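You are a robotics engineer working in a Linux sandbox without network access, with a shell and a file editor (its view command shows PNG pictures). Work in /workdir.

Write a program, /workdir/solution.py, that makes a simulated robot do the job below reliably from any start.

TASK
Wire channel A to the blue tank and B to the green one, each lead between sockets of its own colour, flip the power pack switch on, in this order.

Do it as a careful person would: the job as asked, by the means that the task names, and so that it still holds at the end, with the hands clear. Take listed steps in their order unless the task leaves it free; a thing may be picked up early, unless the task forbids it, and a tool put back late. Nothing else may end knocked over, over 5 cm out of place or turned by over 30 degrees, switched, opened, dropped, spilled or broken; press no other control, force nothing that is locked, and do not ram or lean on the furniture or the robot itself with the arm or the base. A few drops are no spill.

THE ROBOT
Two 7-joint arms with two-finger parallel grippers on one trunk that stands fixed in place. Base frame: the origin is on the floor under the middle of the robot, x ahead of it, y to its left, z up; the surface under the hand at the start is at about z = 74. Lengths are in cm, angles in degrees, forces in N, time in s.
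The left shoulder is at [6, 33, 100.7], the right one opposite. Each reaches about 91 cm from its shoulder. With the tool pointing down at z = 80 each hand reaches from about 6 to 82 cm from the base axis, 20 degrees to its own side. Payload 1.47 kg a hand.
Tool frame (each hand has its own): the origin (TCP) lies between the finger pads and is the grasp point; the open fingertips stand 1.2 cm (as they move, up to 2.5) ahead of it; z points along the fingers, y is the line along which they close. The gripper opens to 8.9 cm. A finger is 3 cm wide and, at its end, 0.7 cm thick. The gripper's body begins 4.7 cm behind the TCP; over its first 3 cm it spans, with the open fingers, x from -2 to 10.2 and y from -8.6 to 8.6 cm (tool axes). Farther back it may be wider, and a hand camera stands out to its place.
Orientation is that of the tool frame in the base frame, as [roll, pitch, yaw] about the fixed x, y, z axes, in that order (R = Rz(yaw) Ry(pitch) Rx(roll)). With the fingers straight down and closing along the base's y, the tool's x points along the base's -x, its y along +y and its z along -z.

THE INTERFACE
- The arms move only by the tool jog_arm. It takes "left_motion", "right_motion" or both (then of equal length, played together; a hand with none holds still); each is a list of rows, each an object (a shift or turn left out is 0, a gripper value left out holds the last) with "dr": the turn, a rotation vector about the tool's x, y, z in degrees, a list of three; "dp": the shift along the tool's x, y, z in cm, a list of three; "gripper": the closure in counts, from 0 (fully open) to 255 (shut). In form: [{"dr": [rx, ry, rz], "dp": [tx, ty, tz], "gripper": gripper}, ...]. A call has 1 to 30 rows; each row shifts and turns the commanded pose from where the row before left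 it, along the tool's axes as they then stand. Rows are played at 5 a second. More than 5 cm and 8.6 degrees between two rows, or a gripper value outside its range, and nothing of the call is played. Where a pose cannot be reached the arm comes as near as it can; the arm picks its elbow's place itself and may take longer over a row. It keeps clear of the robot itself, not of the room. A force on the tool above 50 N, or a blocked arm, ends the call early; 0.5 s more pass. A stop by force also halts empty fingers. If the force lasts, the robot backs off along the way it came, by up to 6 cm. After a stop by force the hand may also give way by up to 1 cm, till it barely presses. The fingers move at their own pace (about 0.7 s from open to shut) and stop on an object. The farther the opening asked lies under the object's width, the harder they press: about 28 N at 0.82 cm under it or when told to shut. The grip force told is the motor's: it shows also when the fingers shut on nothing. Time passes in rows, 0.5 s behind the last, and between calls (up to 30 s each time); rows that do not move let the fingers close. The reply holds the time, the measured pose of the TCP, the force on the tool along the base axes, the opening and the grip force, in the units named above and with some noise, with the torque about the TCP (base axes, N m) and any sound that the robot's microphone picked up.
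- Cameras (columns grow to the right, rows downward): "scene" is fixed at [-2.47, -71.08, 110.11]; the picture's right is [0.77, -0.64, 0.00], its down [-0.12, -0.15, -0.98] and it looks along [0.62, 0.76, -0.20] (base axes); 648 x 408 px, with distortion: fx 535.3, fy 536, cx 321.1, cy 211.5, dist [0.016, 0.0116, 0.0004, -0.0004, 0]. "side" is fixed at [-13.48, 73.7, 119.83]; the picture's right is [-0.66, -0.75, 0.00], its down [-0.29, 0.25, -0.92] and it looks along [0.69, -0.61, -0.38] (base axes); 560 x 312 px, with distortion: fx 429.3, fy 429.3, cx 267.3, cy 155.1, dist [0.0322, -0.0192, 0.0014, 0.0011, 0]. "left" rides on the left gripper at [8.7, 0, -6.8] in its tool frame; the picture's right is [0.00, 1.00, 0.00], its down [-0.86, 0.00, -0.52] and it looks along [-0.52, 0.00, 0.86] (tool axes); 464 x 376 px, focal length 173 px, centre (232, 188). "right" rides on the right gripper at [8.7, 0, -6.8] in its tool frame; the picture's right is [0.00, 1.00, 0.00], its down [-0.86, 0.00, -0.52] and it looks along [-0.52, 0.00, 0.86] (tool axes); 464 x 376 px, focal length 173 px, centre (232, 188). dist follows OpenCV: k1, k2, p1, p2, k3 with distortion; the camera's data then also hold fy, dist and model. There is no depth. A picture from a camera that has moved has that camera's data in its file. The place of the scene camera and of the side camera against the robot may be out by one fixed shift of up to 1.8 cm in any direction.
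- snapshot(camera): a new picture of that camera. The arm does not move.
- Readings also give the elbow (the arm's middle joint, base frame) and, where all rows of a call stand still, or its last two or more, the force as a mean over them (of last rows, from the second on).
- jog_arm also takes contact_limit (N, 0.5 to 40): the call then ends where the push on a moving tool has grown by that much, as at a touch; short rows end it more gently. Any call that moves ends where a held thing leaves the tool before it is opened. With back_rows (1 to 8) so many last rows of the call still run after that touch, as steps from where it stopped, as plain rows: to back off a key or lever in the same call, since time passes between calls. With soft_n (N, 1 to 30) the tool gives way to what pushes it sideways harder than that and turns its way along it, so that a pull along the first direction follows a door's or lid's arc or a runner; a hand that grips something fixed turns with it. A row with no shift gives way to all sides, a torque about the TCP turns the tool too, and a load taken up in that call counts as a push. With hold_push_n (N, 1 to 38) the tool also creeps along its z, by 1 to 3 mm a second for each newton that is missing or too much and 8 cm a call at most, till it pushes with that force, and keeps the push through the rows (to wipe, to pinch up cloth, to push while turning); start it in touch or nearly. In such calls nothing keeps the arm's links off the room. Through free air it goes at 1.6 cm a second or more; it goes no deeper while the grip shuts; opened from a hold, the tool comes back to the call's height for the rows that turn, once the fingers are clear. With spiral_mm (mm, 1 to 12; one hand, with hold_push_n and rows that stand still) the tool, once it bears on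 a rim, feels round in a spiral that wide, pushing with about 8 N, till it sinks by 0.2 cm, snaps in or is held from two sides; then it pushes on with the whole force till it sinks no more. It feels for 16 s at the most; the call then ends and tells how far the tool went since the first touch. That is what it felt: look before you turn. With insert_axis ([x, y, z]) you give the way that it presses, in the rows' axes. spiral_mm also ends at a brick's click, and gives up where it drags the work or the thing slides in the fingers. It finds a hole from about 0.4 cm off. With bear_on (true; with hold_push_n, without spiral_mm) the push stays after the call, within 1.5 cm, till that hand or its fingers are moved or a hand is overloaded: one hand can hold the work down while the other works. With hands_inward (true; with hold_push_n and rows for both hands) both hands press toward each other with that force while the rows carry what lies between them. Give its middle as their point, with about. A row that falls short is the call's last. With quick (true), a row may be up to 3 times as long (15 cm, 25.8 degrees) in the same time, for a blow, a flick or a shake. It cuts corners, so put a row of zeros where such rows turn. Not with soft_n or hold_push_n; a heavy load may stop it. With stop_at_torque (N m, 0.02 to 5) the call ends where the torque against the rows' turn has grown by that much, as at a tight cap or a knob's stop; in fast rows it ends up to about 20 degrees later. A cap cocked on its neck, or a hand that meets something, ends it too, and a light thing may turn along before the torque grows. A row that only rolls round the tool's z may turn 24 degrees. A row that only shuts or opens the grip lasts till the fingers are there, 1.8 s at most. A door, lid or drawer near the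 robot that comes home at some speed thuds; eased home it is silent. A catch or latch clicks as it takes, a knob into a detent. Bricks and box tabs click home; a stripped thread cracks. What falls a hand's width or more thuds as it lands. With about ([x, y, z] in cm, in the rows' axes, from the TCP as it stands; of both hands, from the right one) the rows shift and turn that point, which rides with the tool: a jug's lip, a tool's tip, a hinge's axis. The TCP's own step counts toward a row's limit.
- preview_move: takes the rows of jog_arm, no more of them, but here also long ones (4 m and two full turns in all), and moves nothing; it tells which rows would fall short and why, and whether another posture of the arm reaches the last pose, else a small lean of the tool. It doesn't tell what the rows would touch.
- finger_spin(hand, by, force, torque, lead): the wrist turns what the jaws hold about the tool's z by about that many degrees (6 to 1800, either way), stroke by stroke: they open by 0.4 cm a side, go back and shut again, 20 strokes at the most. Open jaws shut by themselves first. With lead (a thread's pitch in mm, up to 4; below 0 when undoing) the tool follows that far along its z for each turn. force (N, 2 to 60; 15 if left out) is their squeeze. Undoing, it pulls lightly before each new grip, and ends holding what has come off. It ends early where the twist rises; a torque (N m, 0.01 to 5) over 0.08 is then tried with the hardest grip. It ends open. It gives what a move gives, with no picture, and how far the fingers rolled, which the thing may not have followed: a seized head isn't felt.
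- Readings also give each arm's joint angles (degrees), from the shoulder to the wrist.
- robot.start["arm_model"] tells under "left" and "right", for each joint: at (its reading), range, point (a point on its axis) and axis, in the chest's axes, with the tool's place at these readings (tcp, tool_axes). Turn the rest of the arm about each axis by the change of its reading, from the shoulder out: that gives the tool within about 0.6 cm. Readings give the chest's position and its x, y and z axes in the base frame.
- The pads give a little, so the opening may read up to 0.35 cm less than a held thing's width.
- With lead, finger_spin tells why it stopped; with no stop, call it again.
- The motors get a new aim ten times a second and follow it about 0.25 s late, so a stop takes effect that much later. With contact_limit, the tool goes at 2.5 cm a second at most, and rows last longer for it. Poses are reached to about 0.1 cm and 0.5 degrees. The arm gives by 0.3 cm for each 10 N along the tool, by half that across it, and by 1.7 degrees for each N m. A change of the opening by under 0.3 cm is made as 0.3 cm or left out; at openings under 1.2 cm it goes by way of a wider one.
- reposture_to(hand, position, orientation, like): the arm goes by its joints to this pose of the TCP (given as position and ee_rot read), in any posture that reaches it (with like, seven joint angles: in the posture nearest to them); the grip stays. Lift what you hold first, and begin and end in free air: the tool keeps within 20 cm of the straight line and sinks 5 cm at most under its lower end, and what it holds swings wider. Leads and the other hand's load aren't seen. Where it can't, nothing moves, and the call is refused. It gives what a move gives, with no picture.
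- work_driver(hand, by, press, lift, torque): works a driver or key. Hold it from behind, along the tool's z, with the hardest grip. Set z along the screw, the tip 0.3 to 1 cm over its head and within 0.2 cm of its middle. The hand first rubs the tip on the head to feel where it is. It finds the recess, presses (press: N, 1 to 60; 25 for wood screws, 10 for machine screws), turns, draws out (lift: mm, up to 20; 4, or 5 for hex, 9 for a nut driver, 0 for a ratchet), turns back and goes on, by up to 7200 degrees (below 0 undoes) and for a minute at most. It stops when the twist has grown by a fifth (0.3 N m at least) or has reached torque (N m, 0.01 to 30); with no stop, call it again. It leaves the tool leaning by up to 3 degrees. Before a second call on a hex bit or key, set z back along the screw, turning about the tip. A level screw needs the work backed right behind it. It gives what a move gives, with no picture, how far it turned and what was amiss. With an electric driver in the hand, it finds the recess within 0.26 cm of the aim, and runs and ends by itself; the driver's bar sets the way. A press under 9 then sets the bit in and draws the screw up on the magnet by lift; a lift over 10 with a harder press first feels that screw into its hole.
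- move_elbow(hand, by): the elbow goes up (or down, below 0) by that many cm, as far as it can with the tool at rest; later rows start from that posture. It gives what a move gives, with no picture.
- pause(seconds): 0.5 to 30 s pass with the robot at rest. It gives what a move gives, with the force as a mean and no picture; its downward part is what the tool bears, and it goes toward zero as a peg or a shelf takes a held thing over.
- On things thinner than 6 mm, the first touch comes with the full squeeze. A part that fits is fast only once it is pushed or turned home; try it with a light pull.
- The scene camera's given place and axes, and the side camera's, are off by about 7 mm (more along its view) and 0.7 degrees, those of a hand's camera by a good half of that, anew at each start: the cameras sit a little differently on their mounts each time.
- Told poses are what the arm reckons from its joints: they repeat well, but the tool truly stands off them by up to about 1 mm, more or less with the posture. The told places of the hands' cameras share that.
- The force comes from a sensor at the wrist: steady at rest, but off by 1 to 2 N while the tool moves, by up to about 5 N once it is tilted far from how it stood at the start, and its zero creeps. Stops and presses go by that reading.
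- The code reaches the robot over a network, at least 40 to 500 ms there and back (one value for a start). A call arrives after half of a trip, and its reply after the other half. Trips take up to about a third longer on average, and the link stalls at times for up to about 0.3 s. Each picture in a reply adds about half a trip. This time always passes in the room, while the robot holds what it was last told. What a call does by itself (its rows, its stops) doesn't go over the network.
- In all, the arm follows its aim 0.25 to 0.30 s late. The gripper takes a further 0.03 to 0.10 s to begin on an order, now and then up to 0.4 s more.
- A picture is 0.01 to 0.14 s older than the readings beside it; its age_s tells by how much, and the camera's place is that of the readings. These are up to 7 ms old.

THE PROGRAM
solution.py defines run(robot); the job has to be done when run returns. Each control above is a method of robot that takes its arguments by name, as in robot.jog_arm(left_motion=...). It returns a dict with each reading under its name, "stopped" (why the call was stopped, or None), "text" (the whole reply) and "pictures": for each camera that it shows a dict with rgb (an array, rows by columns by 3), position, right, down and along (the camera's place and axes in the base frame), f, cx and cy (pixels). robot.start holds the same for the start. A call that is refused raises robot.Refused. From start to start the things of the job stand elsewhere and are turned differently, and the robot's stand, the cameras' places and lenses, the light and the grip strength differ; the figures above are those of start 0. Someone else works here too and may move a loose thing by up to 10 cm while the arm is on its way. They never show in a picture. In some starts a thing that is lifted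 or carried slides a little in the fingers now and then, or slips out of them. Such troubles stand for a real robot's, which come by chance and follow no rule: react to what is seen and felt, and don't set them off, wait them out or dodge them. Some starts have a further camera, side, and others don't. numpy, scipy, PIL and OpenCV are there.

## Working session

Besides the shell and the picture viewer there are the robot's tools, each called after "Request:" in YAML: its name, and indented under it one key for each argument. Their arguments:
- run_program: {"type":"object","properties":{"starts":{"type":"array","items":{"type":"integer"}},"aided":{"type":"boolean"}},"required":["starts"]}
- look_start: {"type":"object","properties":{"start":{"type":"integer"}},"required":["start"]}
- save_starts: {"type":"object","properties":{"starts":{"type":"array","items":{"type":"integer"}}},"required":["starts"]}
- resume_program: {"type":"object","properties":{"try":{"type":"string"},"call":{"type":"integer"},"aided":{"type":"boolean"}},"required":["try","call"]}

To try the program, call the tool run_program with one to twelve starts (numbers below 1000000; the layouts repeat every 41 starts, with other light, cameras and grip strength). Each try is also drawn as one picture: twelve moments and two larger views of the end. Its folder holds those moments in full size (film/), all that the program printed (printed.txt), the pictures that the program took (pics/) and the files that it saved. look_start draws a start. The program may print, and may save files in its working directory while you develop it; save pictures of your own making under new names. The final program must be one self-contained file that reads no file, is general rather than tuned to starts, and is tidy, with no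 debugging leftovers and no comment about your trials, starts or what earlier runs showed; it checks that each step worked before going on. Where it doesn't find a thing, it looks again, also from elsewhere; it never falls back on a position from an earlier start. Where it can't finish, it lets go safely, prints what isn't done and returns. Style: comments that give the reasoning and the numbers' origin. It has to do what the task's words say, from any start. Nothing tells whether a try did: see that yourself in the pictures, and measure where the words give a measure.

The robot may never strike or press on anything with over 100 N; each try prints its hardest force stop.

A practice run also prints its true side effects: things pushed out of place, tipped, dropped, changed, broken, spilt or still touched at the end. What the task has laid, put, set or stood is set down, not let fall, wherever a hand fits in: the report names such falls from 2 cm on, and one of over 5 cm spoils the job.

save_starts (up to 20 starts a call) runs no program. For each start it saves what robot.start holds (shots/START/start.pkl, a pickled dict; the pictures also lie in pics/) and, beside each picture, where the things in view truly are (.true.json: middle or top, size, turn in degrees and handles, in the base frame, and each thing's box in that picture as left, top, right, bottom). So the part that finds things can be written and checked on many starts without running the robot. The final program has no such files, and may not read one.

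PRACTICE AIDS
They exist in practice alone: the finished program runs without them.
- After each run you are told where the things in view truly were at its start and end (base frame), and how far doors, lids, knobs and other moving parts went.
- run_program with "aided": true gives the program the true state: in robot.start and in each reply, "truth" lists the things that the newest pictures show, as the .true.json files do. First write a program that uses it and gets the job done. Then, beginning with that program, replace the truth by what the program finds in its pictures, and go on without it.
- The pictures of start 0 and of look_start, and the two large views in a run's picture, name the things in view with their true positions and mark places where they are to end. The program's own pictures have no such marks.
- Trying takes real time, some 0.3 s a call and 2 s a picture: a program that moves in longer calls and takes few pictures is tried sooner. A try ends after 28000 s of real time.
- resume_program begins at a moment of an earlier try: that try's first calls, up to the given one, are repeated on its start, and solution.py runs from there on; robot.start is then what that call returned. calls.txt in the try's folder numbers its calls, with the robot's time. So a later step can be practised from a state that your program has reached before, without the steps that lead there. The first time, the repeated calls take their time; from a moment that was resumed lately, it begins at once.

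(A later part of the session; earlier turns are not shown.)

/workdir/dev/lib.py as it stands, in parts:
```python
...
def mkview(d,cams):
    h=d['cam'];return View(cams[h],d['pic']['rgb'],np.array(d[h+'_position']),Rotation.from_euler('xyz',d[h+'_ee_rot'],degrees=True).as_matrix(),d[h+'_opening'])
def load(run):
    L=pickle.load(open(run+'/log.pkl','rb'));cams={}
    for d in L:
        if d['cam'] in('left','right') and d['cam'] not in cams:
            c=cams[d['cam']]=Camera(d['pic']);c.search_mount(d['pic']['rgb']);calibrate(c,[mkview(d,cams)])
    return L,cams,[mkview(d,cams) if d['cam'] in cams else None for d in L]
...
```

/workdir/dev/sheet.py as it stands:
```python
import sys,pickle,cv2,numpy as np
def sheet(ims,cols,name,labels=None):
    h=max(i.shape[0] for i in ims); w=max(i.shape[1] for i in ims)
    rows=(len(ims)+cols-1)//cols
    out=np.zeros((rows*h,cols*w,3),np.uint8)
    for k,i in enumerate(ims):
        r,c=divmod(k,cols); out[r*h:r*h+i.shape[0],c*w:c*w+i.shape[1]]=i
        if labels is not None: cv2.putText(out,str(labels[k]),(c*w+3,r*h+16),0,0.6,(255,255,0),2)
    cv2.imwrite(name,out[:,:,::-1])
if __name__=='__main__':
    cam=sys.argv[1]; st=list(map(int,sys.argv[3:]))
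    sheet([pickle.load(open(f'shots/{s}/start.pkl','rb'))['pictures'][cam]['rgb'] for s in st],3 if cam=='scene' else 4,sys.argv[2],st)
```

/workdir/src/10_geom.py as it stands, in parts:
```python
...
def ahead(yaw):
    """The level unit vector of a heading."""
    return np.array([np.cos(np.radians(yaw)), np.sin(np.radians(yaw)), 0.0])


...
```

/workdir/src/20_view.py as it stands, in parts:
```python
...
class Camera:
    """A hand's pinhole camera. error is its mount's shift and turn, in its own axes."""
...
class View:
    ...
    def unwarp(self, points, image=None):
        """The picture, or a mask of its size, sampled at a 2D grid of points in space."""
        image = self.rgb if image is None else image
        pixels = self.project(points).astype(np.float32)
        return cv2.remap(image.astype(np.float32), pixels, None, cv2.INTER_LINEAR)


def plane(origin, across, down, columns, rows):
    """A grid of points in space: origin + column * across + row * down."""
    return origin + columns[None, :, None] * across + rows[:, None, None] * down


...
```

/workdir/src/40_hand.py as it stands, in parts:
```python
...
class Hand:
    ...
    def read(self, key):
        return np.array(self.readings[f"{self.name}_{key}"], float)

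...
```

```bash
cd /workdir && cat src/60_job.py
```

```text
# ---------------------------------------------------------------- the job

class Job:
    def __init__(self, robot):
        readings = dict(robot.start)
        self.hands = [Hand(robot, readings, name) for name in ("left", "right")]
        self.bench = Bench()
        self.leads = {}         # for each colour, the left and the right lead's two plugs

    # ------------------------------------------------------------ looking

    def survey(self):
        """Calibrate the cameras; find the cases, the bench's edge and the four leads."""
        bench, views = self.bench, []

        def look_from(x, y, z, yaw, tilt, middle=0.0):
            for hand in self.hands:
                hand.travel(make_pose([x, middle + y * hand.side, z], yaw * hand.side, tilt))
                views.append(hand.look())

        for hand in self.hands:
            views.append(hand.look())
            hand.camera.search_mount(views[-1].rgb)
            calibrate(hand.camera, views[-1:])
        # With the camera toward the robot, a hand looks at the cases' fronts.
        for x, y, z in ((50, 20, 96), (58, 28, 98), (42, 16, 100), (44, 34, 104)):
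            look_from(x, y, z, -180, -15)
            if bench.find_cases(views[-2:], [case for case in bench.cases if case.place is None]):
                break
        else:
            raise Trouble("the power pack and both tanks were not found")
        x, middle, _ = bench.pack.place
        look_from(x - 14, 24, 92, -120, TILT, middle)
        for hand in self.hands:
            calibrate(hand.camera, [v for v in views if v.camera is hand.camera], bench.cases)

        limit = min(case.corners()[:, 0].min() for case in bench.cases) - 5
        for back, y in ((20, 22), (10, 32), (24, 34), (12, 20)):
            bench.edge = bench.edge or find_edge(views[:2], limit) or find_edge(views[-2:], limit)
            if bench.edge:
                tops = [bench.top_view(view) for view in views[-6:]]
                plugs = {colour: count_plugs(tops, colour)[:4] for colour in ("black", "red")}
                bench.loose = plugs["black"] + plugs["red"]
                if len(bench.loose) == 8:
                    self.leads = {colour: pair_up(plugs[colour]) for colour in plugs}
                    return
            look_from(x - back, y, 94, -90, 25, middle)
        raise Trouble("the four leads were not found")

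    def find_case_again(self, hand, case):
        """Look afresh for a case that is not where it was."""
        hand.rise()
        hand.grip(WIDE)
        for back, left in ((10, 0), (18, 8), (18, -8), (4, 0)):
            hand.travel(make_pose(case.to_base([-back, left, 96]), 180, -15))
            view = hand.look()
            if self.bench.find_cases([view], [case]):
                any(align(view, socket) for socket in case.sockets if not socket.plug)
                return
        raise Trouble(f"the {case.name} case was not found again")

    def find_plug(self, hand, plug):
        """Look at a plug from above where it was last seen, then from round about."""
        for forward, left, turn, up in ((0, 0, 0, 0), (-8, 0, 0, 8), (0, 0, 60, 8), (8, 0, 0, 14),
                                        (-10, 10, -40, 14), (-10, -10, 40, 14), (-22, 0, 0, 14)):
            tips = plug.centre + np.array([forward, left, 0]) @ level_axes(plug.yaw)
            hand.travel(raised(make_pose(tips, plug.yaw + turn), HIGH + up))
            if plug in self.bench.observe(hand):
                return
        raise Trouble(f"a {plug.colour} plug was not found again")

    # ------------------------------------------------------------ handling plugs

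    def take(self, hand, plug):
        """Take a plug off the bench. Returns the grip, or None if the hand is still empty."""
        bench = self.bench
        hand.rise()
        hand.grip(3.0)
        self.find_plug(hand, plug)
        first = bench.plan_grip(plug)
        if first is None:
            self.drag_out(hand, plug)
            return None
        # A second look from close by gives the place to a millimetre.
        above = shifted(first.pose, 5 * UP)
        if not (hand.travel(raised(above)) and hand.move(above) and plug in bench.observe(hand)):
            return None
        grip = bench.plan_grip(plug)
        if grip is None or np.linalg.norm(grip.pose[:2] - first.pose[:2]) > 4:
            return None
        hand.grip(grip.opening)
        hand.move(shifted(grip.pose, 2.5 * UP), contact_limit=8)
        hand.nudge(grip.pose[:3] - hand.pose()[:3], 0.4, contact_limit=5)
        hand.grip(0)
        if not hand.holds() or hand.pose()[2] > grip.pose[2] + 0.6:
            hand.grip(grip.opening)
            return None
        tcp, axes = hand.frame()
        grip.pose, grip.axes = hand.pose(), level_axes(hand.pose()[3]) @ axes
        grip.centre = (plug.centre - tcp) @ axes * [1, 0, 1]    # the jaws centre and align it
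        grip.square &= abs(hand.read("opening") - BODY_WIDTH) < 0.2
        return grip

    def drag_out(self, hand, plug):
        """Draw a plug that the jaws can't get round away from what is nearest, under a fingertip."""
        bench = self.bench
        pose = max((make_pose(plug.centre + 1.6 * UP, plug.yaw + turn, 0) for turn in range(0, 360, 30)),
                   key=lambda pose: min(bench.clearance(shifted(pose, -UP), 0.0, plug), 2))
        way = max((4 * ahead(yaw) for yaw in range(0, 360, 20)), key=lambda way: sum(
            min(thing.distance(plug.centre + way), 9) for thing in bench.cases + bench.loose
            if thing is not plug) + min(plug.centre[0] + way[0] - bench.edge, 6))
        hand.grip(0)
        if hand.travel(raised(pose)) and hand.move(pose, contact_limit=5):
            hand.nudge(-1.5 * UP, 0.15, contact_limit=3)
            hand.nudge(way, 0.5, hold_push_n=4)

    def carry(self, hand, grip, *poses):
        """Carry a plug, stopping if its lead catches. Tells whether it arrived in the hand."""
        route = self.bench.plan_route(grip, hand.pose(), poses[0])
        return hand.move(*route, *poses[1:], contact_limit=TUG) and hand.holds()

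    def set_down(self, hand, plug, grip, near=None):
        """Lay a held plug on a bare place, or where the hand is if it can't get there."""
        if hand.holds():
            here = hand.pose()
            spot = self.bench.free_spot(plug, here if near is None else near, here[3])
            pose = np.r_[spot[:2], grip.pose[2] + 0.1, here[3], grip.pose[4:]]
            # Coming down forward, the plug lands ahead of its own cable.
            if not self.carry(hand, grip, raised(shifted(pose, -3 * ahead(here[3])), CARRY), pose):
                if hand.holds():
                    hand.move(raised(hand.pose(), pose[2]), contact_limit=TUG)
        plug.centre, plug.yaw = np.r_[hand.pose()[:2], PLUG_Z], hand.pose()[3]
        hand.release(grip.opening)

    def aim(self, hand, grip, socket):
        """Carry a held plug to just before a socket, and see exactly where both are.

        Tells whether the plug is ready to go in; None if the socket is not there.
        """
        offset, lean = self.bench.plan_approach(grip, socket)
        if not self.carry(hand, grip, grip.facing(socket, offset, lean)):
            return False
        view = hand.look()
        if not align(view, socket):
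            return None
        slide = slide_in_hand(view, grip)
        if not hand.move(grip.facing(socket, [-CLOSE, 0, offset[2]], lean), contact_limit=TUG):
            return False
        if slide is None:       # something dark lay behind the plug
            slide = slide_in_hand(hand.look(), grip)
        if slide is None or abs(slide) > 0.35:
            return False
        grip.centre = grip.to_tool([slide, 0, 0])
        return hand.holds()

    def insert(self, hand, grip, socket):
        """Push a held plug home from in front of its socket, or come back out with it."""
        frame, mouth = level_axes(socket.case.place[2]), socket.mouth()

        def pin():
            """The pin's tip from the socket's mouth: in, to the left, up."""
            tcp, axes = hand.frame()
            return frame @ (tcp + axes @ grip.to_tool(PIN_TIP) - mouth)

        def load():
            return frame @ (hand.read("contact_force") - zero)

        def feel_in():
            """Go in by small steps, giving way sideways. Tells whether the pin is in the hole."""
            for _ in range(10):
                hand.nudge(np.r_[0.22, (GIVE * load())[1:]] @ frame)
                # The hole is free for 0.3 cm; from there on its springs rub with 4 to 7 N.
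                if -load()[0] > (6.5 if pin()[0] < 0.28 else 13):
                    return False
                if pin()[0] > 0.55:
                    return True

        # The jaws fix the pin sideways, so a miss is most likely one of height.
        for left, up in ((0, 0), (0, -0.25), (0, 0.25), (0.2, 0), (-0.2, 0), (0, -0.5), (0, 0.5)):
            for depth in (-CLOSE, -0.35):
                if not hand.nudge(([depth, left, up] - pin()) @ frame, contact_limit=TUG):
                    return False
            zero = hand.read("contact_force")
            entered = feel_in()
            for push in (22, 27, 32) if entered else ():
                # In one go the plug has no time to creep in the jaws. The wrist's give makes
                # the pin bear down with half the push, which keeps a light tank from sliding.
                rest = max(PIN_LENGTH - pin()[0], 0.4) + GIVE[0] * (push + load()[0])
                hand.nudge(np.array([rest, 0, 0.1]) @ frame, 3.0)
                home = "snap" in hand.readings["heard"]
                hand.nudge(GIVE * load() * [0.9, 1, 0] @ frame - 0.1 * UP, 3.0)
                if home:
                    return True
                hand.nudge(GIVE * load() @ frame)
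            hand.nudge((GIVE[0] * load()[0] - 0.6 - pin()[0]) * frame[0], 0.4)
            if entered or not hand.holds():
                break
        return False

    def plug_in(self, hand, plug, socket):
        """One try at getting a loose plug home in a socket. It ends with an empty hand."""
        grip = self.take(hand, plug)
        if grip is None:
            return
        ready = grip.square and self.aim(hand, grip, socket)
        if ready and self.insert(hand, grip, socket):
            hand.release(2.2)
            socket.plug = plug
            self.bench.loose.remove(plug)
            self.check(hand, [socket])
            return
        # A fresh grip from the flat bench puts a crooked or shifted plug right.
        self.set_down(hand, plug, grip)
        if ready is None:
            self.find_case_again(hand, socket.case)

    def check(self, hand, sockets):
        """Look at plugs in one case from above; one that is not home counts as loose again."""
        case = sockets[0].case
        middle = np.mean([socket.left for socket in sockets])
        for back, left in ((11, 0), (15, 3), (13, -3)):
            hand.travel(make_pose(case.to_base([-back, middle + left, HIGH]), case.place[2]))
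            view = hand.look()
            sockets = [socket for socket in sockets if not is_seated(view, socket)]
            if not sockets:
                return
            self.find_case_again(hand, case)
        for socket in sockets:
            plug, socket.plug = socket.plug, None
            plug.centre, plug.yaw = case.to_base([-5, socket.left, PLUG_Z]), case.place[2]
            self.bench.loose.append(plug)

    def fill(self, hand, plug, socket):
        """Get a plug home in a socket, first clearing the plugs that its lead would cover."""
        for other in self.bench.loose:
            for _ in range(3):
                if other is not plug and socket.overhangs(other):
                    grip = self.take(hand, other)
                    if grip:
                        self.set_down(hand, other, grip, other.centre - 6 * ahead(other.yaw))
        for _ in range(10):
            self.plug_in(hand, plug, socket)
            if socket.plug:
                return
        raise Trouble(f"the {socket.colour} plug would not go home at {socket.name}")

    # ------------------------------------------------------------ the steps

    def wire(self, channel, tank):
        """Join a channel to a tank with the two leads on the tank's side, by the hand there."""
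        side = int(tank.place[1] < self.bench.pack.place[1])
        hand = self.hands[side]
        self.hands[1 - side].park()
        outlets = [socket for socket in self.bench.pack.sockets if socket.name == channel]
        # The lead nearer the cases goes first, or the other would come to lie on it.
        leads = sorted((pair[side] for pair in self.leads.values()),
                       key=lambda lead: -lead[0].centre[0] - lead[1].centre[0])
        joints = []
        for lead in leads:
            # Its near end goes to the tank: then a loop round a tank's foot opens.
            ends = sorted(lead, key=lambda plug: plug.centre[0])
            joints += zip(ends, [s for s in tank.sockets + outlets if s.colour == ends[0].colour])
        for _ in range(3):
            for plug, socket in joints:
                if not socket.plug:
                    self.fill(hand, plug, socket)
            self.check(hand, outlets)
            self.check(hand, tank.sockets)
            if all(socket.plug for _, socket in joints):
                return
        raise Trouble("a plug keeps coming out")

    def switch_on(self):
        """Press the rocker's rear end, marked I, down with the heel of the shut fingertips."""
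        pack, tilt = self.bench.pack, 25
        hand = min(self.hands, key=lambda hand: abs(hand.pose()[1] - pack.place[1]))
        heel = FINGER_HALF * np.array([np.cos(np.radians(tilt)), 0, np.sin(np.radians(tilt))])
        for _ in range(3):
            hand.grip(0)
            pose = make_pose(pack.to_base(heel + [ROCKER_BACK + 1.2, 0, ROCKER_Z + 1]),
                             pack.place[2], tilt)
            if hand.travel(raised(pose, HIGH + 1)) and hand.move(pose, contact_limit=5):
                zero, clicked = hand.read("contact_force"), False
                for _ in range(15):
                    going = hand.nudge(-0.2 * UP)
                    clicked = "click" in hand.readings["heard"]
                    if clicked or not going or (hand.read("contact_force") - zero)[2] > 38:
                        break
                # That end stands 0.35 cm over the rocker's middle when off, under it when on.
                down = hand.pose()[2] - heel[2] < ROCKER_Z + 0.15
                hand.move(raised(pose, HIGH + 1))
                if clicked and down:
                    return
            self.find_case_again(hand, pack)
        raise Trouble("the rocker did not click over")

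    def let_go(self):
        """Lay down whatever a hand still holds, and take both hands away."""
        for hand in self.hands:
            with suppress(hand.robot.Refused):
                if hand.holds():
                    hand.move(raised(hand.pose(), PLUG_Z), contact_limit=TUG)
                hand.grip(3.0)
                hand.park()


def run(robot):
    job = Job(robot)
    blue, green = job.bench.tanks
    steps = [("finding the things", job.survey),
             ("wiring channel A to the blue tank", lambda: job.wire("A", blue)),
             ("wiring channel B to the green tank", lambda: job.wire("B", green)),
             ("switching the power pack on", job.switch_on)]
    try:
        while steps:
            steps[0][1]()
            print("Done:", steps.pop(0)[0])
    except (Trouble, robot.Refused) as trouble:
        print(f"Stopped: {trouble}. Not done:", ", ".join(name for name, _ in steps))
    job.let_go()
```

```bash
cd /workdir && cat dev/e9.py dev/wrap.py dev/mk.sh dev/ed.py dev/sum.py dev/pics.py
```

```text
def run(robot):
    R=dict(robot.start);robot.start['pictures']=robot.snapshot(camera=HN)['pictures'];h=Hand(robot,R,HN)
    frame=level_axes(h.pose()[3]);tip=np.array([.4,0,2.32])+3.2*np.array([.985,0,.174])
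    t,a=h.frame();mouth=t+a@tip-D0*frame[0]
    def pin(): t,a=h.frame();return frame@(t+a@tip-mouth)
    def step(*ds,pitch=0):
        t,a=h.frame()
        if ds: h.play([{'dp':(np.array(d)@frame@a).tolist(),'dr':(pitch*frame[1]@a).tolist()} for d in ds],about=(tip-[.45,0,.08]).tolist())
        t,a=h.frame();F=h.read('contact_force');load=frame@F;M=frame@(100*h.read('moment')-np.cross(a@tip,F))
        tr=robot.snapshot(camera=HN)['truth']
        dbg('@',pin(),'F',load.round(1),'M',M.round(0),h.pose().round(2),R.get('heard'),h.read('opening'),sorted({(*t['centre'],t['tilt']) for t in tr if 'tank' in t['name'] and abs(t['centre'][1]-mouth[1])<15 or ('plug' in t['name'] and np.linalg.norm(t['centre']-mouth)<4)}))
        return load,M
    load,M=step()
    for ax,pitch in PRE:
        load,M=step([ax,.02*load[1],.02*load[2]],pitch=pitch)
    for push,extra in PLAN:
        load,M=step([max(1.7-pin()[0],.5)+.04*(push+load[0]),.02*load[1],.02*(load[2]+.5*load[0]-extra)])
        if R['heard']:break

# ---- dev wrapper
import pickle as _pk, time as _tm, traceback as _tb, builtins as _bi
np.set_printoptions(precision=2,suppress=True,linewidth=220)
def dbg(*a):
    with open('dbg.txt','a') as f: _bi.print(*a,file=f)
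class _Spy:
    def __init__(s,r): s._r=r; s.start=r.start; s.Refused=r.Refused; s.log=[]; s.last=dict(r.start); s.n=0; s.t0=_tm.time()
    def __getattr__(s,name):
        def f(**k):
            L=getattr(s._r,name)(**k); s.n+=1
            who='/'.join(x.name for x in _tb.extract_stack()[-6:-1] if x.name not in('play','look','run','_run','<listcomp>','<module>','main','g'))
            if name=='snapshot':
                c=k['camera'];d={a:v for a,v in s.last.items() if a not in('pictures','text','arm_model')}
                d.update({a:v for a,v in L.items() if a!='pictures'});d['pic']=L['pictures'][c];d['cam']=c;d['tag']=who.split('/')[-1]
                s.log.append(d);dbg('#%d'%s.n,'SNAP',len(s.log)-1,c,who)
            elif name!='preview_move':
                s.last.update(L);h=k.get('hand') or ('left' if 'left_motion' in k else 'right')
                if not (who.split('/')[-1]=='nudge' and not L['stopped']): dbg('#%d'%s.n,'t%.0f/%.0f'%(L['time_s'],_tm.time()-s.t0),name[:3],h[0],who,L[h+'_position'],L[h+'_ee_rot'],'F',L[h+'_contact_force'],'op',L[h+'_opening'],np.round(L[h+'_joint angles']).astype(int),L['stopped'] or '',L.get('heard',''))
            return L
        return f
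_run=run
def run(robot):
    global SPY
    SPY=_Spy(robot)
    try: _run(SPY)
    except Exception: dbg(_tb.format_exc()); raise
    finally: _pk.dump(SPY.log,open('log.pkl','wb'))
def _sh(x):
    if isinstance(x,Plug): return f'<{x.colour} {x.centre[:2].round(2)} {x.yaw:.0f}>'
    if isinstance(x,Socket): return f'<{x.name} {x.colour} {x.case.place}>'
    if isinstance(x,Case): return f'<{x.name} {x.place}>'
    if isinstance(x,Grip): return f'<grip {x.pose} {x.opening} {x.square} {x.centre}>'
    if isinstance(x,(list,tuple)): return '['+' '.join(filter(None,map(_sh,x)))+']'
    if isinstance(x,(float,np.floating)): return '%.2f'%x
    if x is None or isinstance(x,(bool,np.bool_,str,int,np.ndarray)): return str(x)
    return ''
def _trace(owner,name,pre=False):
    f=globals()[name] if owner is None else getattr(owner,name)
    def g(*a,**k):
        if pre: dbg('>>',name,_sh(a))
        r=f(*a,**k);dbg('==',name,'' if pre else _sh(a),'->',_sh(r));return r
    if owner is None: globals()[name]=g
    else: setattr(owner,name,g)
if 'Job' in globals():
    for _n in('take','set_down','insert','drag_out','find_case_again','fill'):_trace(Job,_n,True)
    for _o,_n in((None,'is_seated'),(Bench,'observe'),(Bench,'plan_grip'),(Bench,'free_spot'),(Bench,'plan_approach'),(Bench,'plan_route'),(Bench,'find_cases'),(None,'align'),(None,'slide_in_hand'),(None,'pair_up'),(None,'find_edge')):_trace(_o,_n)
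    _nudge=Hand.nudge
    def nudge(s,shift,*a,**k):
        r=_nudge(s,shift,*a,**k);L=_tb.sys._getframe(1).f_locals
        if 'pin' in L and callable(L['pin']): dbg('  .%d'%SPY.n,'pin',L['pin'](),'F',(L['frame']@s.read('contact_force')).round(1),s.pose()[3:].round(1),'g',s.read('grip_force'),s.readings['heard'])
        else: dbg('  .%d'%SPY.n,s.pose(),'F',s.read('contact_force'),s.readings['heard'])
        return r
    Hand.nudge=nudge
    _look=Hand.look
    def look(s):
        v=_look(s)
        if s.holds():
            for t in SPY.log[-1].get('truth') or []:
                if 'plug' in t['name'] and np.linalg.norm(t['centre']-s.pose()[:3])<3: dbg('   true in hand',(t['centre']-.35*ahead(s.pose()[3])-v.tcp)@v.axes,t['tilt'])
        return v
    Hand.look=look
cd /workdir; cat src/*.py > solution.py; [ "$1" = final ] || cat dev/wrap.py >> solution.py; python -m py_compile solution.py; wc -l solution.py
def sub(path,old,new):
    s=open(path).read(); assert s.count(old)==1,(path,old[:40],s.count(old)); open(path,'w').write(s.replace(old,new))
def between(path,a,b,new):
    s=open(path).read(); i=s.index(a); j=s.index(b,i+1) if b else len(s); open(path,'w').write(s[:i]+new+s[j:])
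HEAD,GEOM,VIEW,PLUGS,HAND,BENCH,JOB=['src/'+n+'.py' for n in '00_head 10_geom 20_view 30_plugs 40_hand 50_bench 60_job'.split()]
import sys,re,glob
for run in sorted(sum((glob.glob('/workdir/runs/'+a+'*') if '_' not in a else ['/workdir/runs/'+a] for a in sys.argv[1:]),[])):
    out=[];pl=0;last=''
    for l in open(run+'/dbg.txt'):
        n=re.match(r'#(\d+) t(\S+)',l)
        if n:last=n.group(1);tt=n.group(2)
        if l.startswith('>> fill'): out.append('\n #%s '%last+re.search(r'> <(\w+ \w+)',l).group(1)+':')
        elif l.startswith('== take'):
            m=re.search(r'grip \[(.*?)\] (\S+) (\w+)',l)
            out.append('take-' if not m else 'T' if m.group(3)=='True' else 't(l%.0f,t%.0f,z%.1f)'%tuple(float(m.group(1).split()[i]) for i in(4,5,2)))
        elif re.match('>> (set_down|drag_out|find_case_again|untangle|switch_on)',l): out.append(l.split()[1]+'#'+last)
        elif l.startswith('== align') and 'False' in l: out.append('align-')
        elif l.startswith('== is_seated') and 'False' in l: out.append('seated-')
        elif l.startswith('== slide'): out.append('s'+l.split()[-1])
        elif ' pin ' in l:
            v=[list(map(float,x.split())) for x in re.findall(r'\[(.*?)\]',l)[:2]]
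            if .5<v[0][0]<.95: pl=v[1][0]
            if v[0][0]<.28 and v[1][0]<-6.5: out.append('miss')
            if 'snap' in l or v[1][0]<-13: out.append('[p%.1f d%.2f F%.0f,%.0f,%.0f g%s%s]'%(-pl,v[0][0],-v[1][0],v[1][1],v[1][2],l.split(' g ')[1].split()[0],' ok' if 'snap' in l else ''))
        elif n:
            rest=l.rsplit(']',1)[1].strip() if l.count(']')==4 else l.split(']',4)[4].strip()
            if rest: out.append('<#%s %s %s>'%(last,'/'.join(x for x in l.split()[4].split('/')[-3:] if x not in('move','plug_in')),rest[:22]))
            if l.split()[2]=='rep': out.append('REPOSTURE#'+last)
        elif 'Error' in l or 'click' in l: out.append(l.strip()[-60:])
    print(run.split('/')[-1],'t',tt,' '.join(out));print('  ',open(run+'/printed.txt').read().strip().split('\n')[-1])
import sys,pickle,cv2,re
sys.path.insert(0,'/workdir/dev')
from sheet import sheet
ims=[];lab=[];sc=float(sys.argv[1])
def idx(r,a,b): return [(int(m.group(2)),m.group(1)) for m in re.finditer(r'#(\d+) SNAP (\d+)',open('runs/'+r+'/dbg.txt').read()) if a<=int(m.group(1))<=b]
for spec in sys.argv[3:]:
    r,a,b=spec.split(':');L=pickle.load(open('runs/'+r+'/log.pkl','rb'))
    for i,n in idx(r,int(a),int(b)): ims.append(cv2.resize(L[i]['pic']['rgb'][:335],None,fx=sc,fy=sc,interpolation=cv2.INTER_CUBIC if sc>1 else cv2.INTER_AREA));lab.append('s%s i%d #%s'%(r[9:],i,n))
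sheet(ims,int(sys.argv[2]),'view/a.png',lab)
```

```bash
cd /workdir && ls runs/ && ls runs/017_start1 runs/017_start1/film && ls shots | head -30 && ls shots/1 shots/1/pics && python dev/sum.py 017
```

```text
002_start16
003_start1
003_start17
003_start3
004_start17
005_start17
006_start17
007_start17
008_start17
009_start1
009_start12
009_start13
009_start14
009_start2
009_start5
009_start6
009_start9
010_start16
010_start18
010_start7
011_start17
011_start4
012_start17
013_start17
014_start17
015_start17
016_start10
016_start17
016_start4
016_start8
017_start0
017_start1
017_start10
017_start13
017_start2
017_start3
017_start6
017_start8
018_start0
019_start6
020_start4
021_start0
runs/017_start1:
calls.txt
dbg.txt
film
film.png
log.pkl
pics
printed.txt
solution.py

runs/017_start1/film:
00_0s.png
01_29s.png
02_57s.png
03_82s.png
04_104s.png
05_132s.png
06_164s.png
07_207s.png
08_270s.png
09_316s.png
10_402s.png
11_460s.png
0
1
10
11
12
13
14
15
16
17
18
19
2
3
4
5
6
7
8
9
shots/1:
pics
start.pkl

shots/1/pics:
000_left.json
000_left.png
000_left.true.json
000_right.json
000_right.png
000_right.true.json
000_scene.json
000_scene.png
000_scene.true.json
000_side.json
000_side.png
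000_side.true.json
017_start0 t 648/1047 
 #11 blue black: T s-0.06 [p4.3 d1.62 F18,-0,5 g27.7 ok] 
 #37 A black: t(l0,t0,z74.2) set_down#48 T s-0.16 [p6.0 d1.55 F19,4,4 g28.0 ok] 
 #79 blue red: T s0.14 [p5.1 d1.83 F15,-3,0 g27.5] set_down#93 T s0.04 [p7.3 d1.97 F13,-3,1 g27.6] [p7.3 d4.03 F9,-2,-5 g27.9 ok] 
 #148 A red: <#158 take/nudge/nudge stopped in row 7 (left> t(l0,t-0,z74.1) set_down#159 T s0.06 [p3.1 d1.58 F23,2,7 g28.2 ok] 
 #195 green red: T s0.10 [p6.2 d1.66 F22,-2,8 g28.4 ok] 
 #222 B red: T s0.12 [p3.0 d1.62 F20,-4,6 g27.5 ok] 
 #249 green black: T s0.08 [p6.2 d1.75 F17,0,2 g28.2] set_down#263 T s-0.24 [p5.4 d1.95 F15,-0,1 g28.2] set_down#298 T s-0.06 [p4.3 d2.05 F12,-0,2 g27.2 ok] 
 #346 B black: t(l0,t-0,z74.2) set_down#357 T s0.00 [p3.8 d1.59 F22,-6,6 g28.7 ok] 5.7   6.   84.28  6.3   0.   25.  ] F [-0.7 -0.2  3.6] click
   Done: switching the power pack on
017_start1 t 460/786 
 #11 blue black: t(l0,t-0,z74.3) set_down#21 T s0.02 [p4.8 d1.66 F20,1,8 g27.9 ok] 
 #51 A black: t(l0,t20,z74.9) set_down#62 T s0.00 [p5.4 d1.59 F19,5,5 g27.6 ok] 
 #93 blue red: T s0.08 [p4.4 d1.82 F16,2,4 g27.7 ok] 
 #121 A red: T s0.06 [p3.2 d1.55 F18,7,6 g27.6 ok] 
 #154 green red: T s0.02 [p3.0 d1.63 F19,-5,6 g27.9 ok] 
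 #180 B red: T s0.06 [p5.9 d1.63 F22,-1,7 g27.7 ok] 
 #208 green black: t(l0,t-0,z74.2) set_down#219 T s-0.08 [p3.0 d1.65 F16,-4,4 g27.7 ok] 
 #249 B black: T <#261 aim/carry stopped in row 5 (righ> set_down#261 <#262 set_down/carry stopped in row 2 (righ> <#263 set_down stopped in row 2 (righ>
   Stopped: a black plug was not found again. Not done: wiring channel B to the green tank, switching the power pack on
017_start10 t 370/592 
 #11 blue black: T s-0.12 [p3.0 d1.63 F21,1,8 g28.1 ok] 
 #37 A black: T s-0.04 [p3.9 d1.61 F20,7,6 g28.3 ok] 
 #65 blue red: T s0.14 [p2.6 d2.15 F7,-0,1 g27.4 ok] 
 #92 A red: T s0.06 [p7.1 d1.64 F18,8,4 g28.3 ok] 
 #126 green red: T s0.10 [p5.0 d1.77 F19,-1,6 g27.9 ok] 
 #153 B red: T s0.12 [p3.0 d1.64 F22,-2,6 g28.1 ok] 
 #181 green black: T s-0.14 [p4.0 d1.89 F20,-1,7 g28.0 ok] 
 #208 B black: T s0.02 [p2.2 d1.67 F19,-3,5 g27.8 ok] 5.22 -5.08 84.21  7.99  0.18 25.3 ] F [ 0.3 -0.2  2.5] click
   Done: switching the power pack on
017_start13 t 436/695 
 #11 blue black: T s0.08 [p4.6 d1.89 F17,1,3 g27.9 ok] 
 #38 A black: t(l0,t-0,z74.2) set_down#49 T s-0.02 [p5.5 d1.63 F24,2,8 g28.0 ok] 
 #80 blue red: T s0.12 [p2.6 d1.71 F19,2,6 g28.2 ok] 
 #107 A red: T s0.14 [p3.6 d1.75 F20,4,3 g27.9 ok] 
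 #140 green red: T s0.08 [p4.2 d1.72 F20,-1,6 g28.3 ok] 
 #166 B red: T s0.10 [p4.0 d1.68 F20,-6,5 g27.9 ok] 
 #194 green black: T s0.04 [p4.8 d1.86 F18,-2,6 g27.5 ok] 
 #222 B black: T s0.10 [p3.2 d1.69 F20,-6,5 g27.8 ok] 0.2   4.36 84.19 -4.5   0.   25.3 ] F [-0.3  0.3  6.3] click
   Done: switching the power pack on
017_start2 t 595/1140 
 #11 blue black: T s-0.22 [p3.9 d1.61 F20,-0,7 g28.5 ok] 
 #37 A black: T s-0.14 [p5.7 d1.57 F24,2,7 g27.7 ok] 
 #65 blue red: t(l0,t0,z74.4) set_down#76 T s0.10 [p5.7 d0.43 F14,0,4 g28.1] [p5.7 d0.45 F15,-1,5 g28.4] miss miss [p5.7 d0.46 F15,1,4 g27.5] miss miss set_down#93 <#147 set_down/carry stopped in row 8 (left> <#148 set_down stopped in row 1 (left> T s0.12 [p5.7 d1.63 F20,-1,7 g28.2 ok] 
 #178 A red: t(l0,t-0,z74.5) set_down#191 <#192 set_down/carry stopped in row 3 (left> <#193 set_down stopped in row 2 (left> <#205 take/nudge/nudge stopped in row 7 (left> t(l-0,t-0,z74.7) set_down#206 <#207 set_down/carry stopped in row 3 (left> t(l-0,t-0,z74.5) set_down#221 <#222 set_down/carry stopped in row 3 (left> <#223 set_down stopped in row 2 (left> t(l0,t0,z74.6) set_down#236 T s0.12 [p3.9 d1.62 F19,5,5 g28.4 ok] 
 #273 green red: T s0.10 [p4.3 d1.67 F19,-2,6 g28.0 ok] 
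 #300 B red: T s0.08 [p5.3 d1.58 F22,-4,5 g27.8 ok] 
 #329 green black: T s0.00 [p3.8 d1.65 F19,-4,7 g27.8 ok] 
 #357 B black: T s0.00 [p3.3 d1.64 F21,-5,6 g27.8 ok] 2.94 11.09 84.22  6.36 -0.09 25.1 ] F [ 0.  -0.5  4.5] click
   Done: switching the power pack on
017_start3 t 563/928 
 #19 blue red: T s0.06 [p2.2 d1.67 F20,0,5 g27.7 ok] 
 #45 A red: t(l0,t-0,z74.1) set_down#56 T s0.10 [p5.1 d1.65 F20,4,8 g27.8 ok] 
 #87 blue black: T s0.06 [p4.1 d1.77 F18,-0,4 g27.6 ok] 
 #115 A black: <#125 take/nudge/nudge stopped in row 7 (left> t(l-0,t-0,z74.4) set_down#126 T s0.02 [p3.3 d1.70 F19,2,6 g28.5 ok] 
 #162 green red: T s0.08 [p3.5 d1.67 F19,-1,6 g28.0 ok] 
 #188 B red: T s0.12 [p3.8 d1.66 F19,-3,4 g27.7 ok] 
 #215 green black: T s0.06 [p4.9 d1.69 F17,4,3 g27.6] set_down#229 <#248 set_down/carry stopped in row 2 (righ> <#249 set_down stopped in row 1 (righ> t(l0,t20,z74.6) set_down#262 <#263 set_down/carry stopped in row 1 (righ> t(l0,t20,z74.6) set_down#277 <#278 set_down/carry stopped in row 1 (righ> t(l-0,t20,z74.6) set_down#292 <#293 set_down/carry stopped in row 1 (righ> t(l0,t20,z74.6) set_down#307 <#308 set_down/carry stopped in row 1 (righ> t(l0,t20,z74.7) set_down#322 <#323 set_down/carry stopped in row 1 (righ> t(l0,t20,z74.6) set_down#337 <#338 set_down/carry stopped in row 1 (righ> t(l0,t20,z74.5) set_down#352 <#353 set_down/carry stopped in row 1 (righ> t(l0,t20,z74.6) set_down#367 <#368 set_down/carry stopped in row 1 (righ> t(l0,t20,z74.6) set_down#382 <#383 set_down/carry stopped in row 1 (righ>
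   Stopped: the black plug would not go home at green. Not done: wiring channel B to the green tank, switching the power pack on
017_start6 t 525/813 
 #11 blue black: T s0.10 [p5.0 d1.70 F20,1,7 g27.9 ok] 
 #38 A black: T s0.08 [p5.0 d1.66 F21,4,6 g28.6 ok] 
 #66 blue red: T s0.08 [p5.4 d1.79 F16,1,4 g28.1 ok] 
 #94 A red: T s0.04 [p5.7 d1.64 F23,6,7 g28.0 ok] 
 #128 green red: T s0.04 [p6.8 d1.62 F20,-3,3 g27.9] set_down#141 T align- set_down#174 find_case_again#177 T s0.12 [p3.7 d2.09 F12,-0,2 g28.0 ok] 
 #208 B red: T s0.08 [p4.9 d1.64 F21,-6,5 g27.9 ok] 
 #236 green black: T s0.10 [p5.7 d3.07 F11,3,-0 g27.7 ok] 
 #267 B black: T s0.10 [p3.1 d1.69 F18,-4,4 g27.5 ok] 0.83 10.79 84.2   2.79  0.18 25.2 ] F [ 0.  -1.   2.9] click
   Done: switching the power pack on
017_start8 t 450/682 
 #15 blue black: T s0.02 [p3.8 d1.64 F19,1,5 g27.8 ok] 
 #41 A black: T s-0.04 [p5.0 d1.61 F23,3,6 g27.5 ok] 
 #69 blue red: T s0.06 [p2.5 d1.69 F18,2,5 g27.9 ok] 
 #96 A red: T s0.00 [p4.6 d1.62 F17,6,4 g27.6 ok] 
 #130 green red: T s0.08 [p2.2 d1.55 F21,-5,7 g28.4 ok] 
 #156 B red: T s0.06 [p3.7 d1.64 F23,-3,7 g28.1 ok] 
 #183 green black: T s0.16 [p6.0 d1.60 F16,-1,1 g28.2] [p6.0 d1.93 F16,0,1 g27.9] set_down#197 <#217 set_down/carry stopped in row 2 (righ> <#218 set_down stopped in row 1 (righ> drag_out#223 <#227 take/drag_out stopped in row 3 (righ> take- drag_out#230 <#234 take/drag_out stopped in row 3 (righ> take- drag_out#237 <#241 take/drag_out stopped in row 3 (righ> take- drag_out#244 <#248 take/drag_out stopped in row 3 (righ> take- drag_out#251 <#255 take/drag_out stopped in row 3 (righ> take- drag_out#258 <#262 take/drag_out stopped in row 3 (righ> take- drag_out#265 <#269 take/drag_out stopped in row 3 (righ> take- drag_out#272 <#276 take/drag_out stopped in row 3 (righ>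 take- drag_out#279 <#283 take/drag_out stopped in row 3 (righ> take-
   Stopped: the black plug would not go home at green. Not done: wiring channel B to the green tank, switching the power pack on
```

```bash
cd /workdir && cat dev/lib.py && python dev/pics.py 0.8 5 017_start1:1:10 017_start1:150:262 && grep SNAP runs/017_start1/dbg.txt | wc -l
```

```text
import glob,pickle,json,time,sys,os
exec(''.join(open(f).read() for f in sorted(glob.glob('/workdir/src/*.py'))))
sys.path.insert(0,'/workdir/dev')
from sheet import sheet
np.set_printoptions(precision=2,suppress=True,linewidth=200)
def mkview(d,cams):
    h=d['cam'];return View(cams[h],d['pic']['rgb'],np.array(d[h+'_position']),Rotation.from_euler('xyz',d[h+'_ee_rot'],degrees=True).as_matrix(),d[h+'_opening'])
def load(run):
    L=pickle.load(open(run+'/log.pkl','rb'));cams={}
    for d in L:
        if d['cam'] in('left','right') and d['cam'] not in cams:
            c=cams[d['cam']]=Camera(d['pic']);c.search_mount(d['pic']['rgb']);calibrate(c,[mkview(d,cams)])
    return L,cams,[mkview(d,cams) if d['cam'] in cams else None for d in L]
def mkcases():
    C=[Case('blue',(12.2,21.4,9.4)),Case('pack',(18,21,9.2)),Case('green',(12.2,21.4,9.4))]
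    for c in C[::2]: c.sockets=[Socket(c,c.name,'black',6),Socket(c,c.name,'red',-6)]
    c=C[1];c.sockets=[Socket(c,n,k,l) for n,k,l in(('A','black',7.1),('A','red',2.9),('B','black',-2.9),('B','red',-7.1))]
    return C
def trueplace(name,tr):
    T={t['name']:t for t in tr}
    if name=='pack':
        t=T['power pack switch'];yaw=np.degrees(np.arctan2(-t['axis'][0],t['axis'][1]));return np.r_[(t['centre']-2.3*ahead(yaw))[:2],yaw]
    t=T.get(name+' blotting tank')
    return np.r_[(t['centre']-6.1*ahead(t['yaw']+90))[:2],t['yaw']+90] if t else None
def trueplugs(tr):
    ends=[np.array(q) for t in tr if 'corners' in t for q in t['corners']];out=[]
    for t in tr:
        if 'plug' in t['name'] and ends:
            c=np.array(t['centre']);e=min(ends,key=lambda q:abs(np.linalg.norm(q-c)-2.65));u=(c-e)/np.linalg.norm(c-e)
            ok=abs(np.linalg.norm(c-e)-2.65)<0.2
            out.append(Plug(t['name'].split()[0],c-0.35*u*ok,np.degrees(np.arctan2(u[1],u[0])) if ok else np.nan))
    return out
51
```

View /workdir/view/a.png

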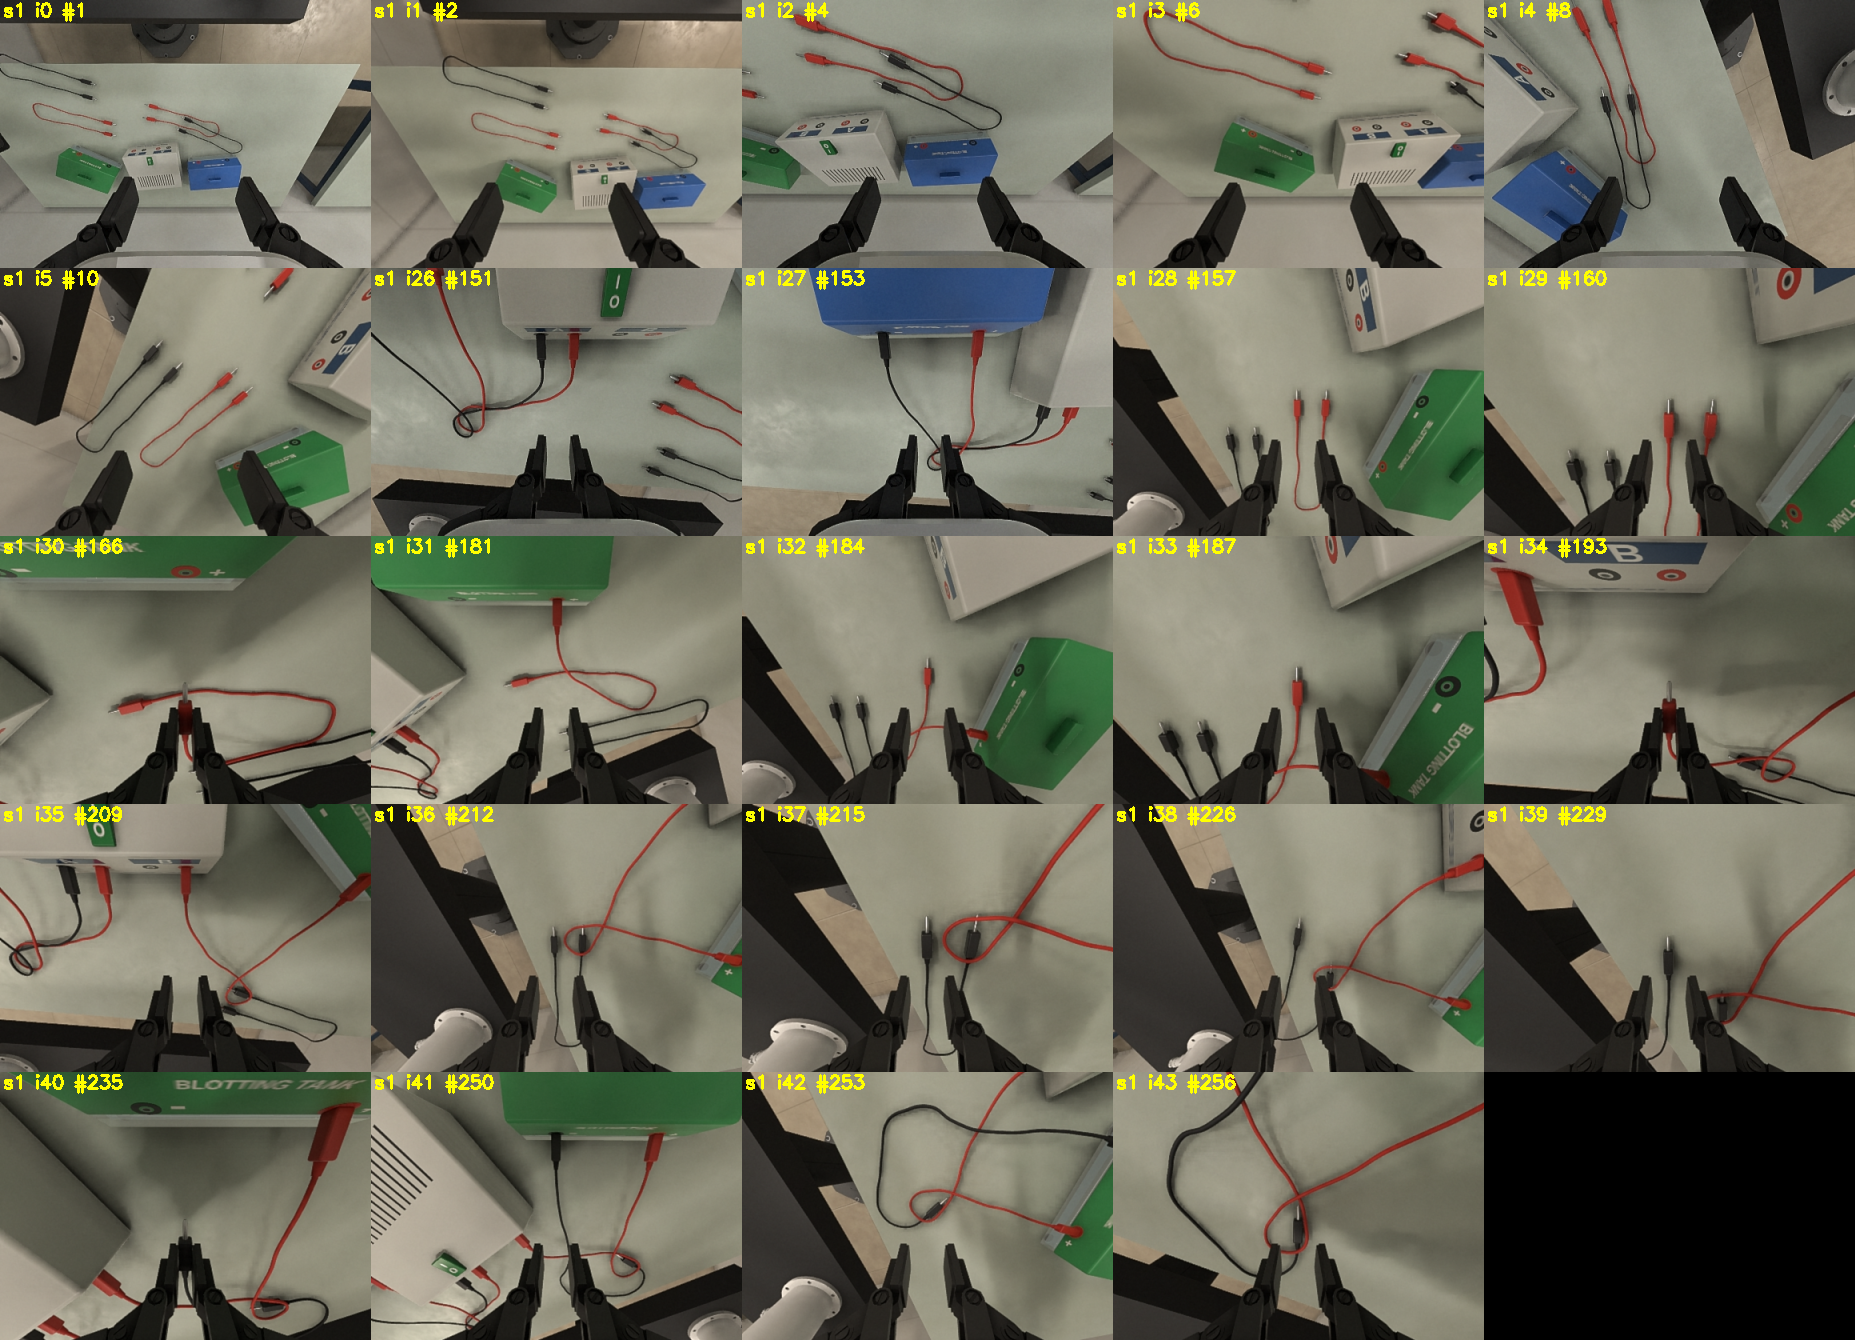

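```bash
cd /workdir && cat > dev/tops.py <<'E'
exec(open('/workdir/dev/lib.py').read())
ims=[];lab=[]
for s in map(int,sys.argv[2:]):
    st=pickle.load(open(f'shots/{s}/start.pkl','rb'));out=None
    xs=np.arange(85,15,-.2);ys=np.arange(62,-62,-.2)
    grid=plane(np.array([0,0,74.2]),ahead(90),ahead(0),ys,xs)
    parts=[]
    for h in('left','right'):
        c=Camera(st['pictures'][h]);d=dict(st);d['cam']=h;d['pic']=st['pictures'][h]
        v=mkview(d,{h:c});parts.append(v.unwarp(grid))
    out=np.where((ys>0)[None,:,None],parts[0],parts[1]).astype(np.uint8)
    ims.append(out);lab.append(str(s))
sheet(ims,int(sys.argv[1]),'view/a.png',lab)
E
python dev/tops.py 3 17 6 9 14 19 13 2 3 5 15 16 0
```

```text
(no output)
```

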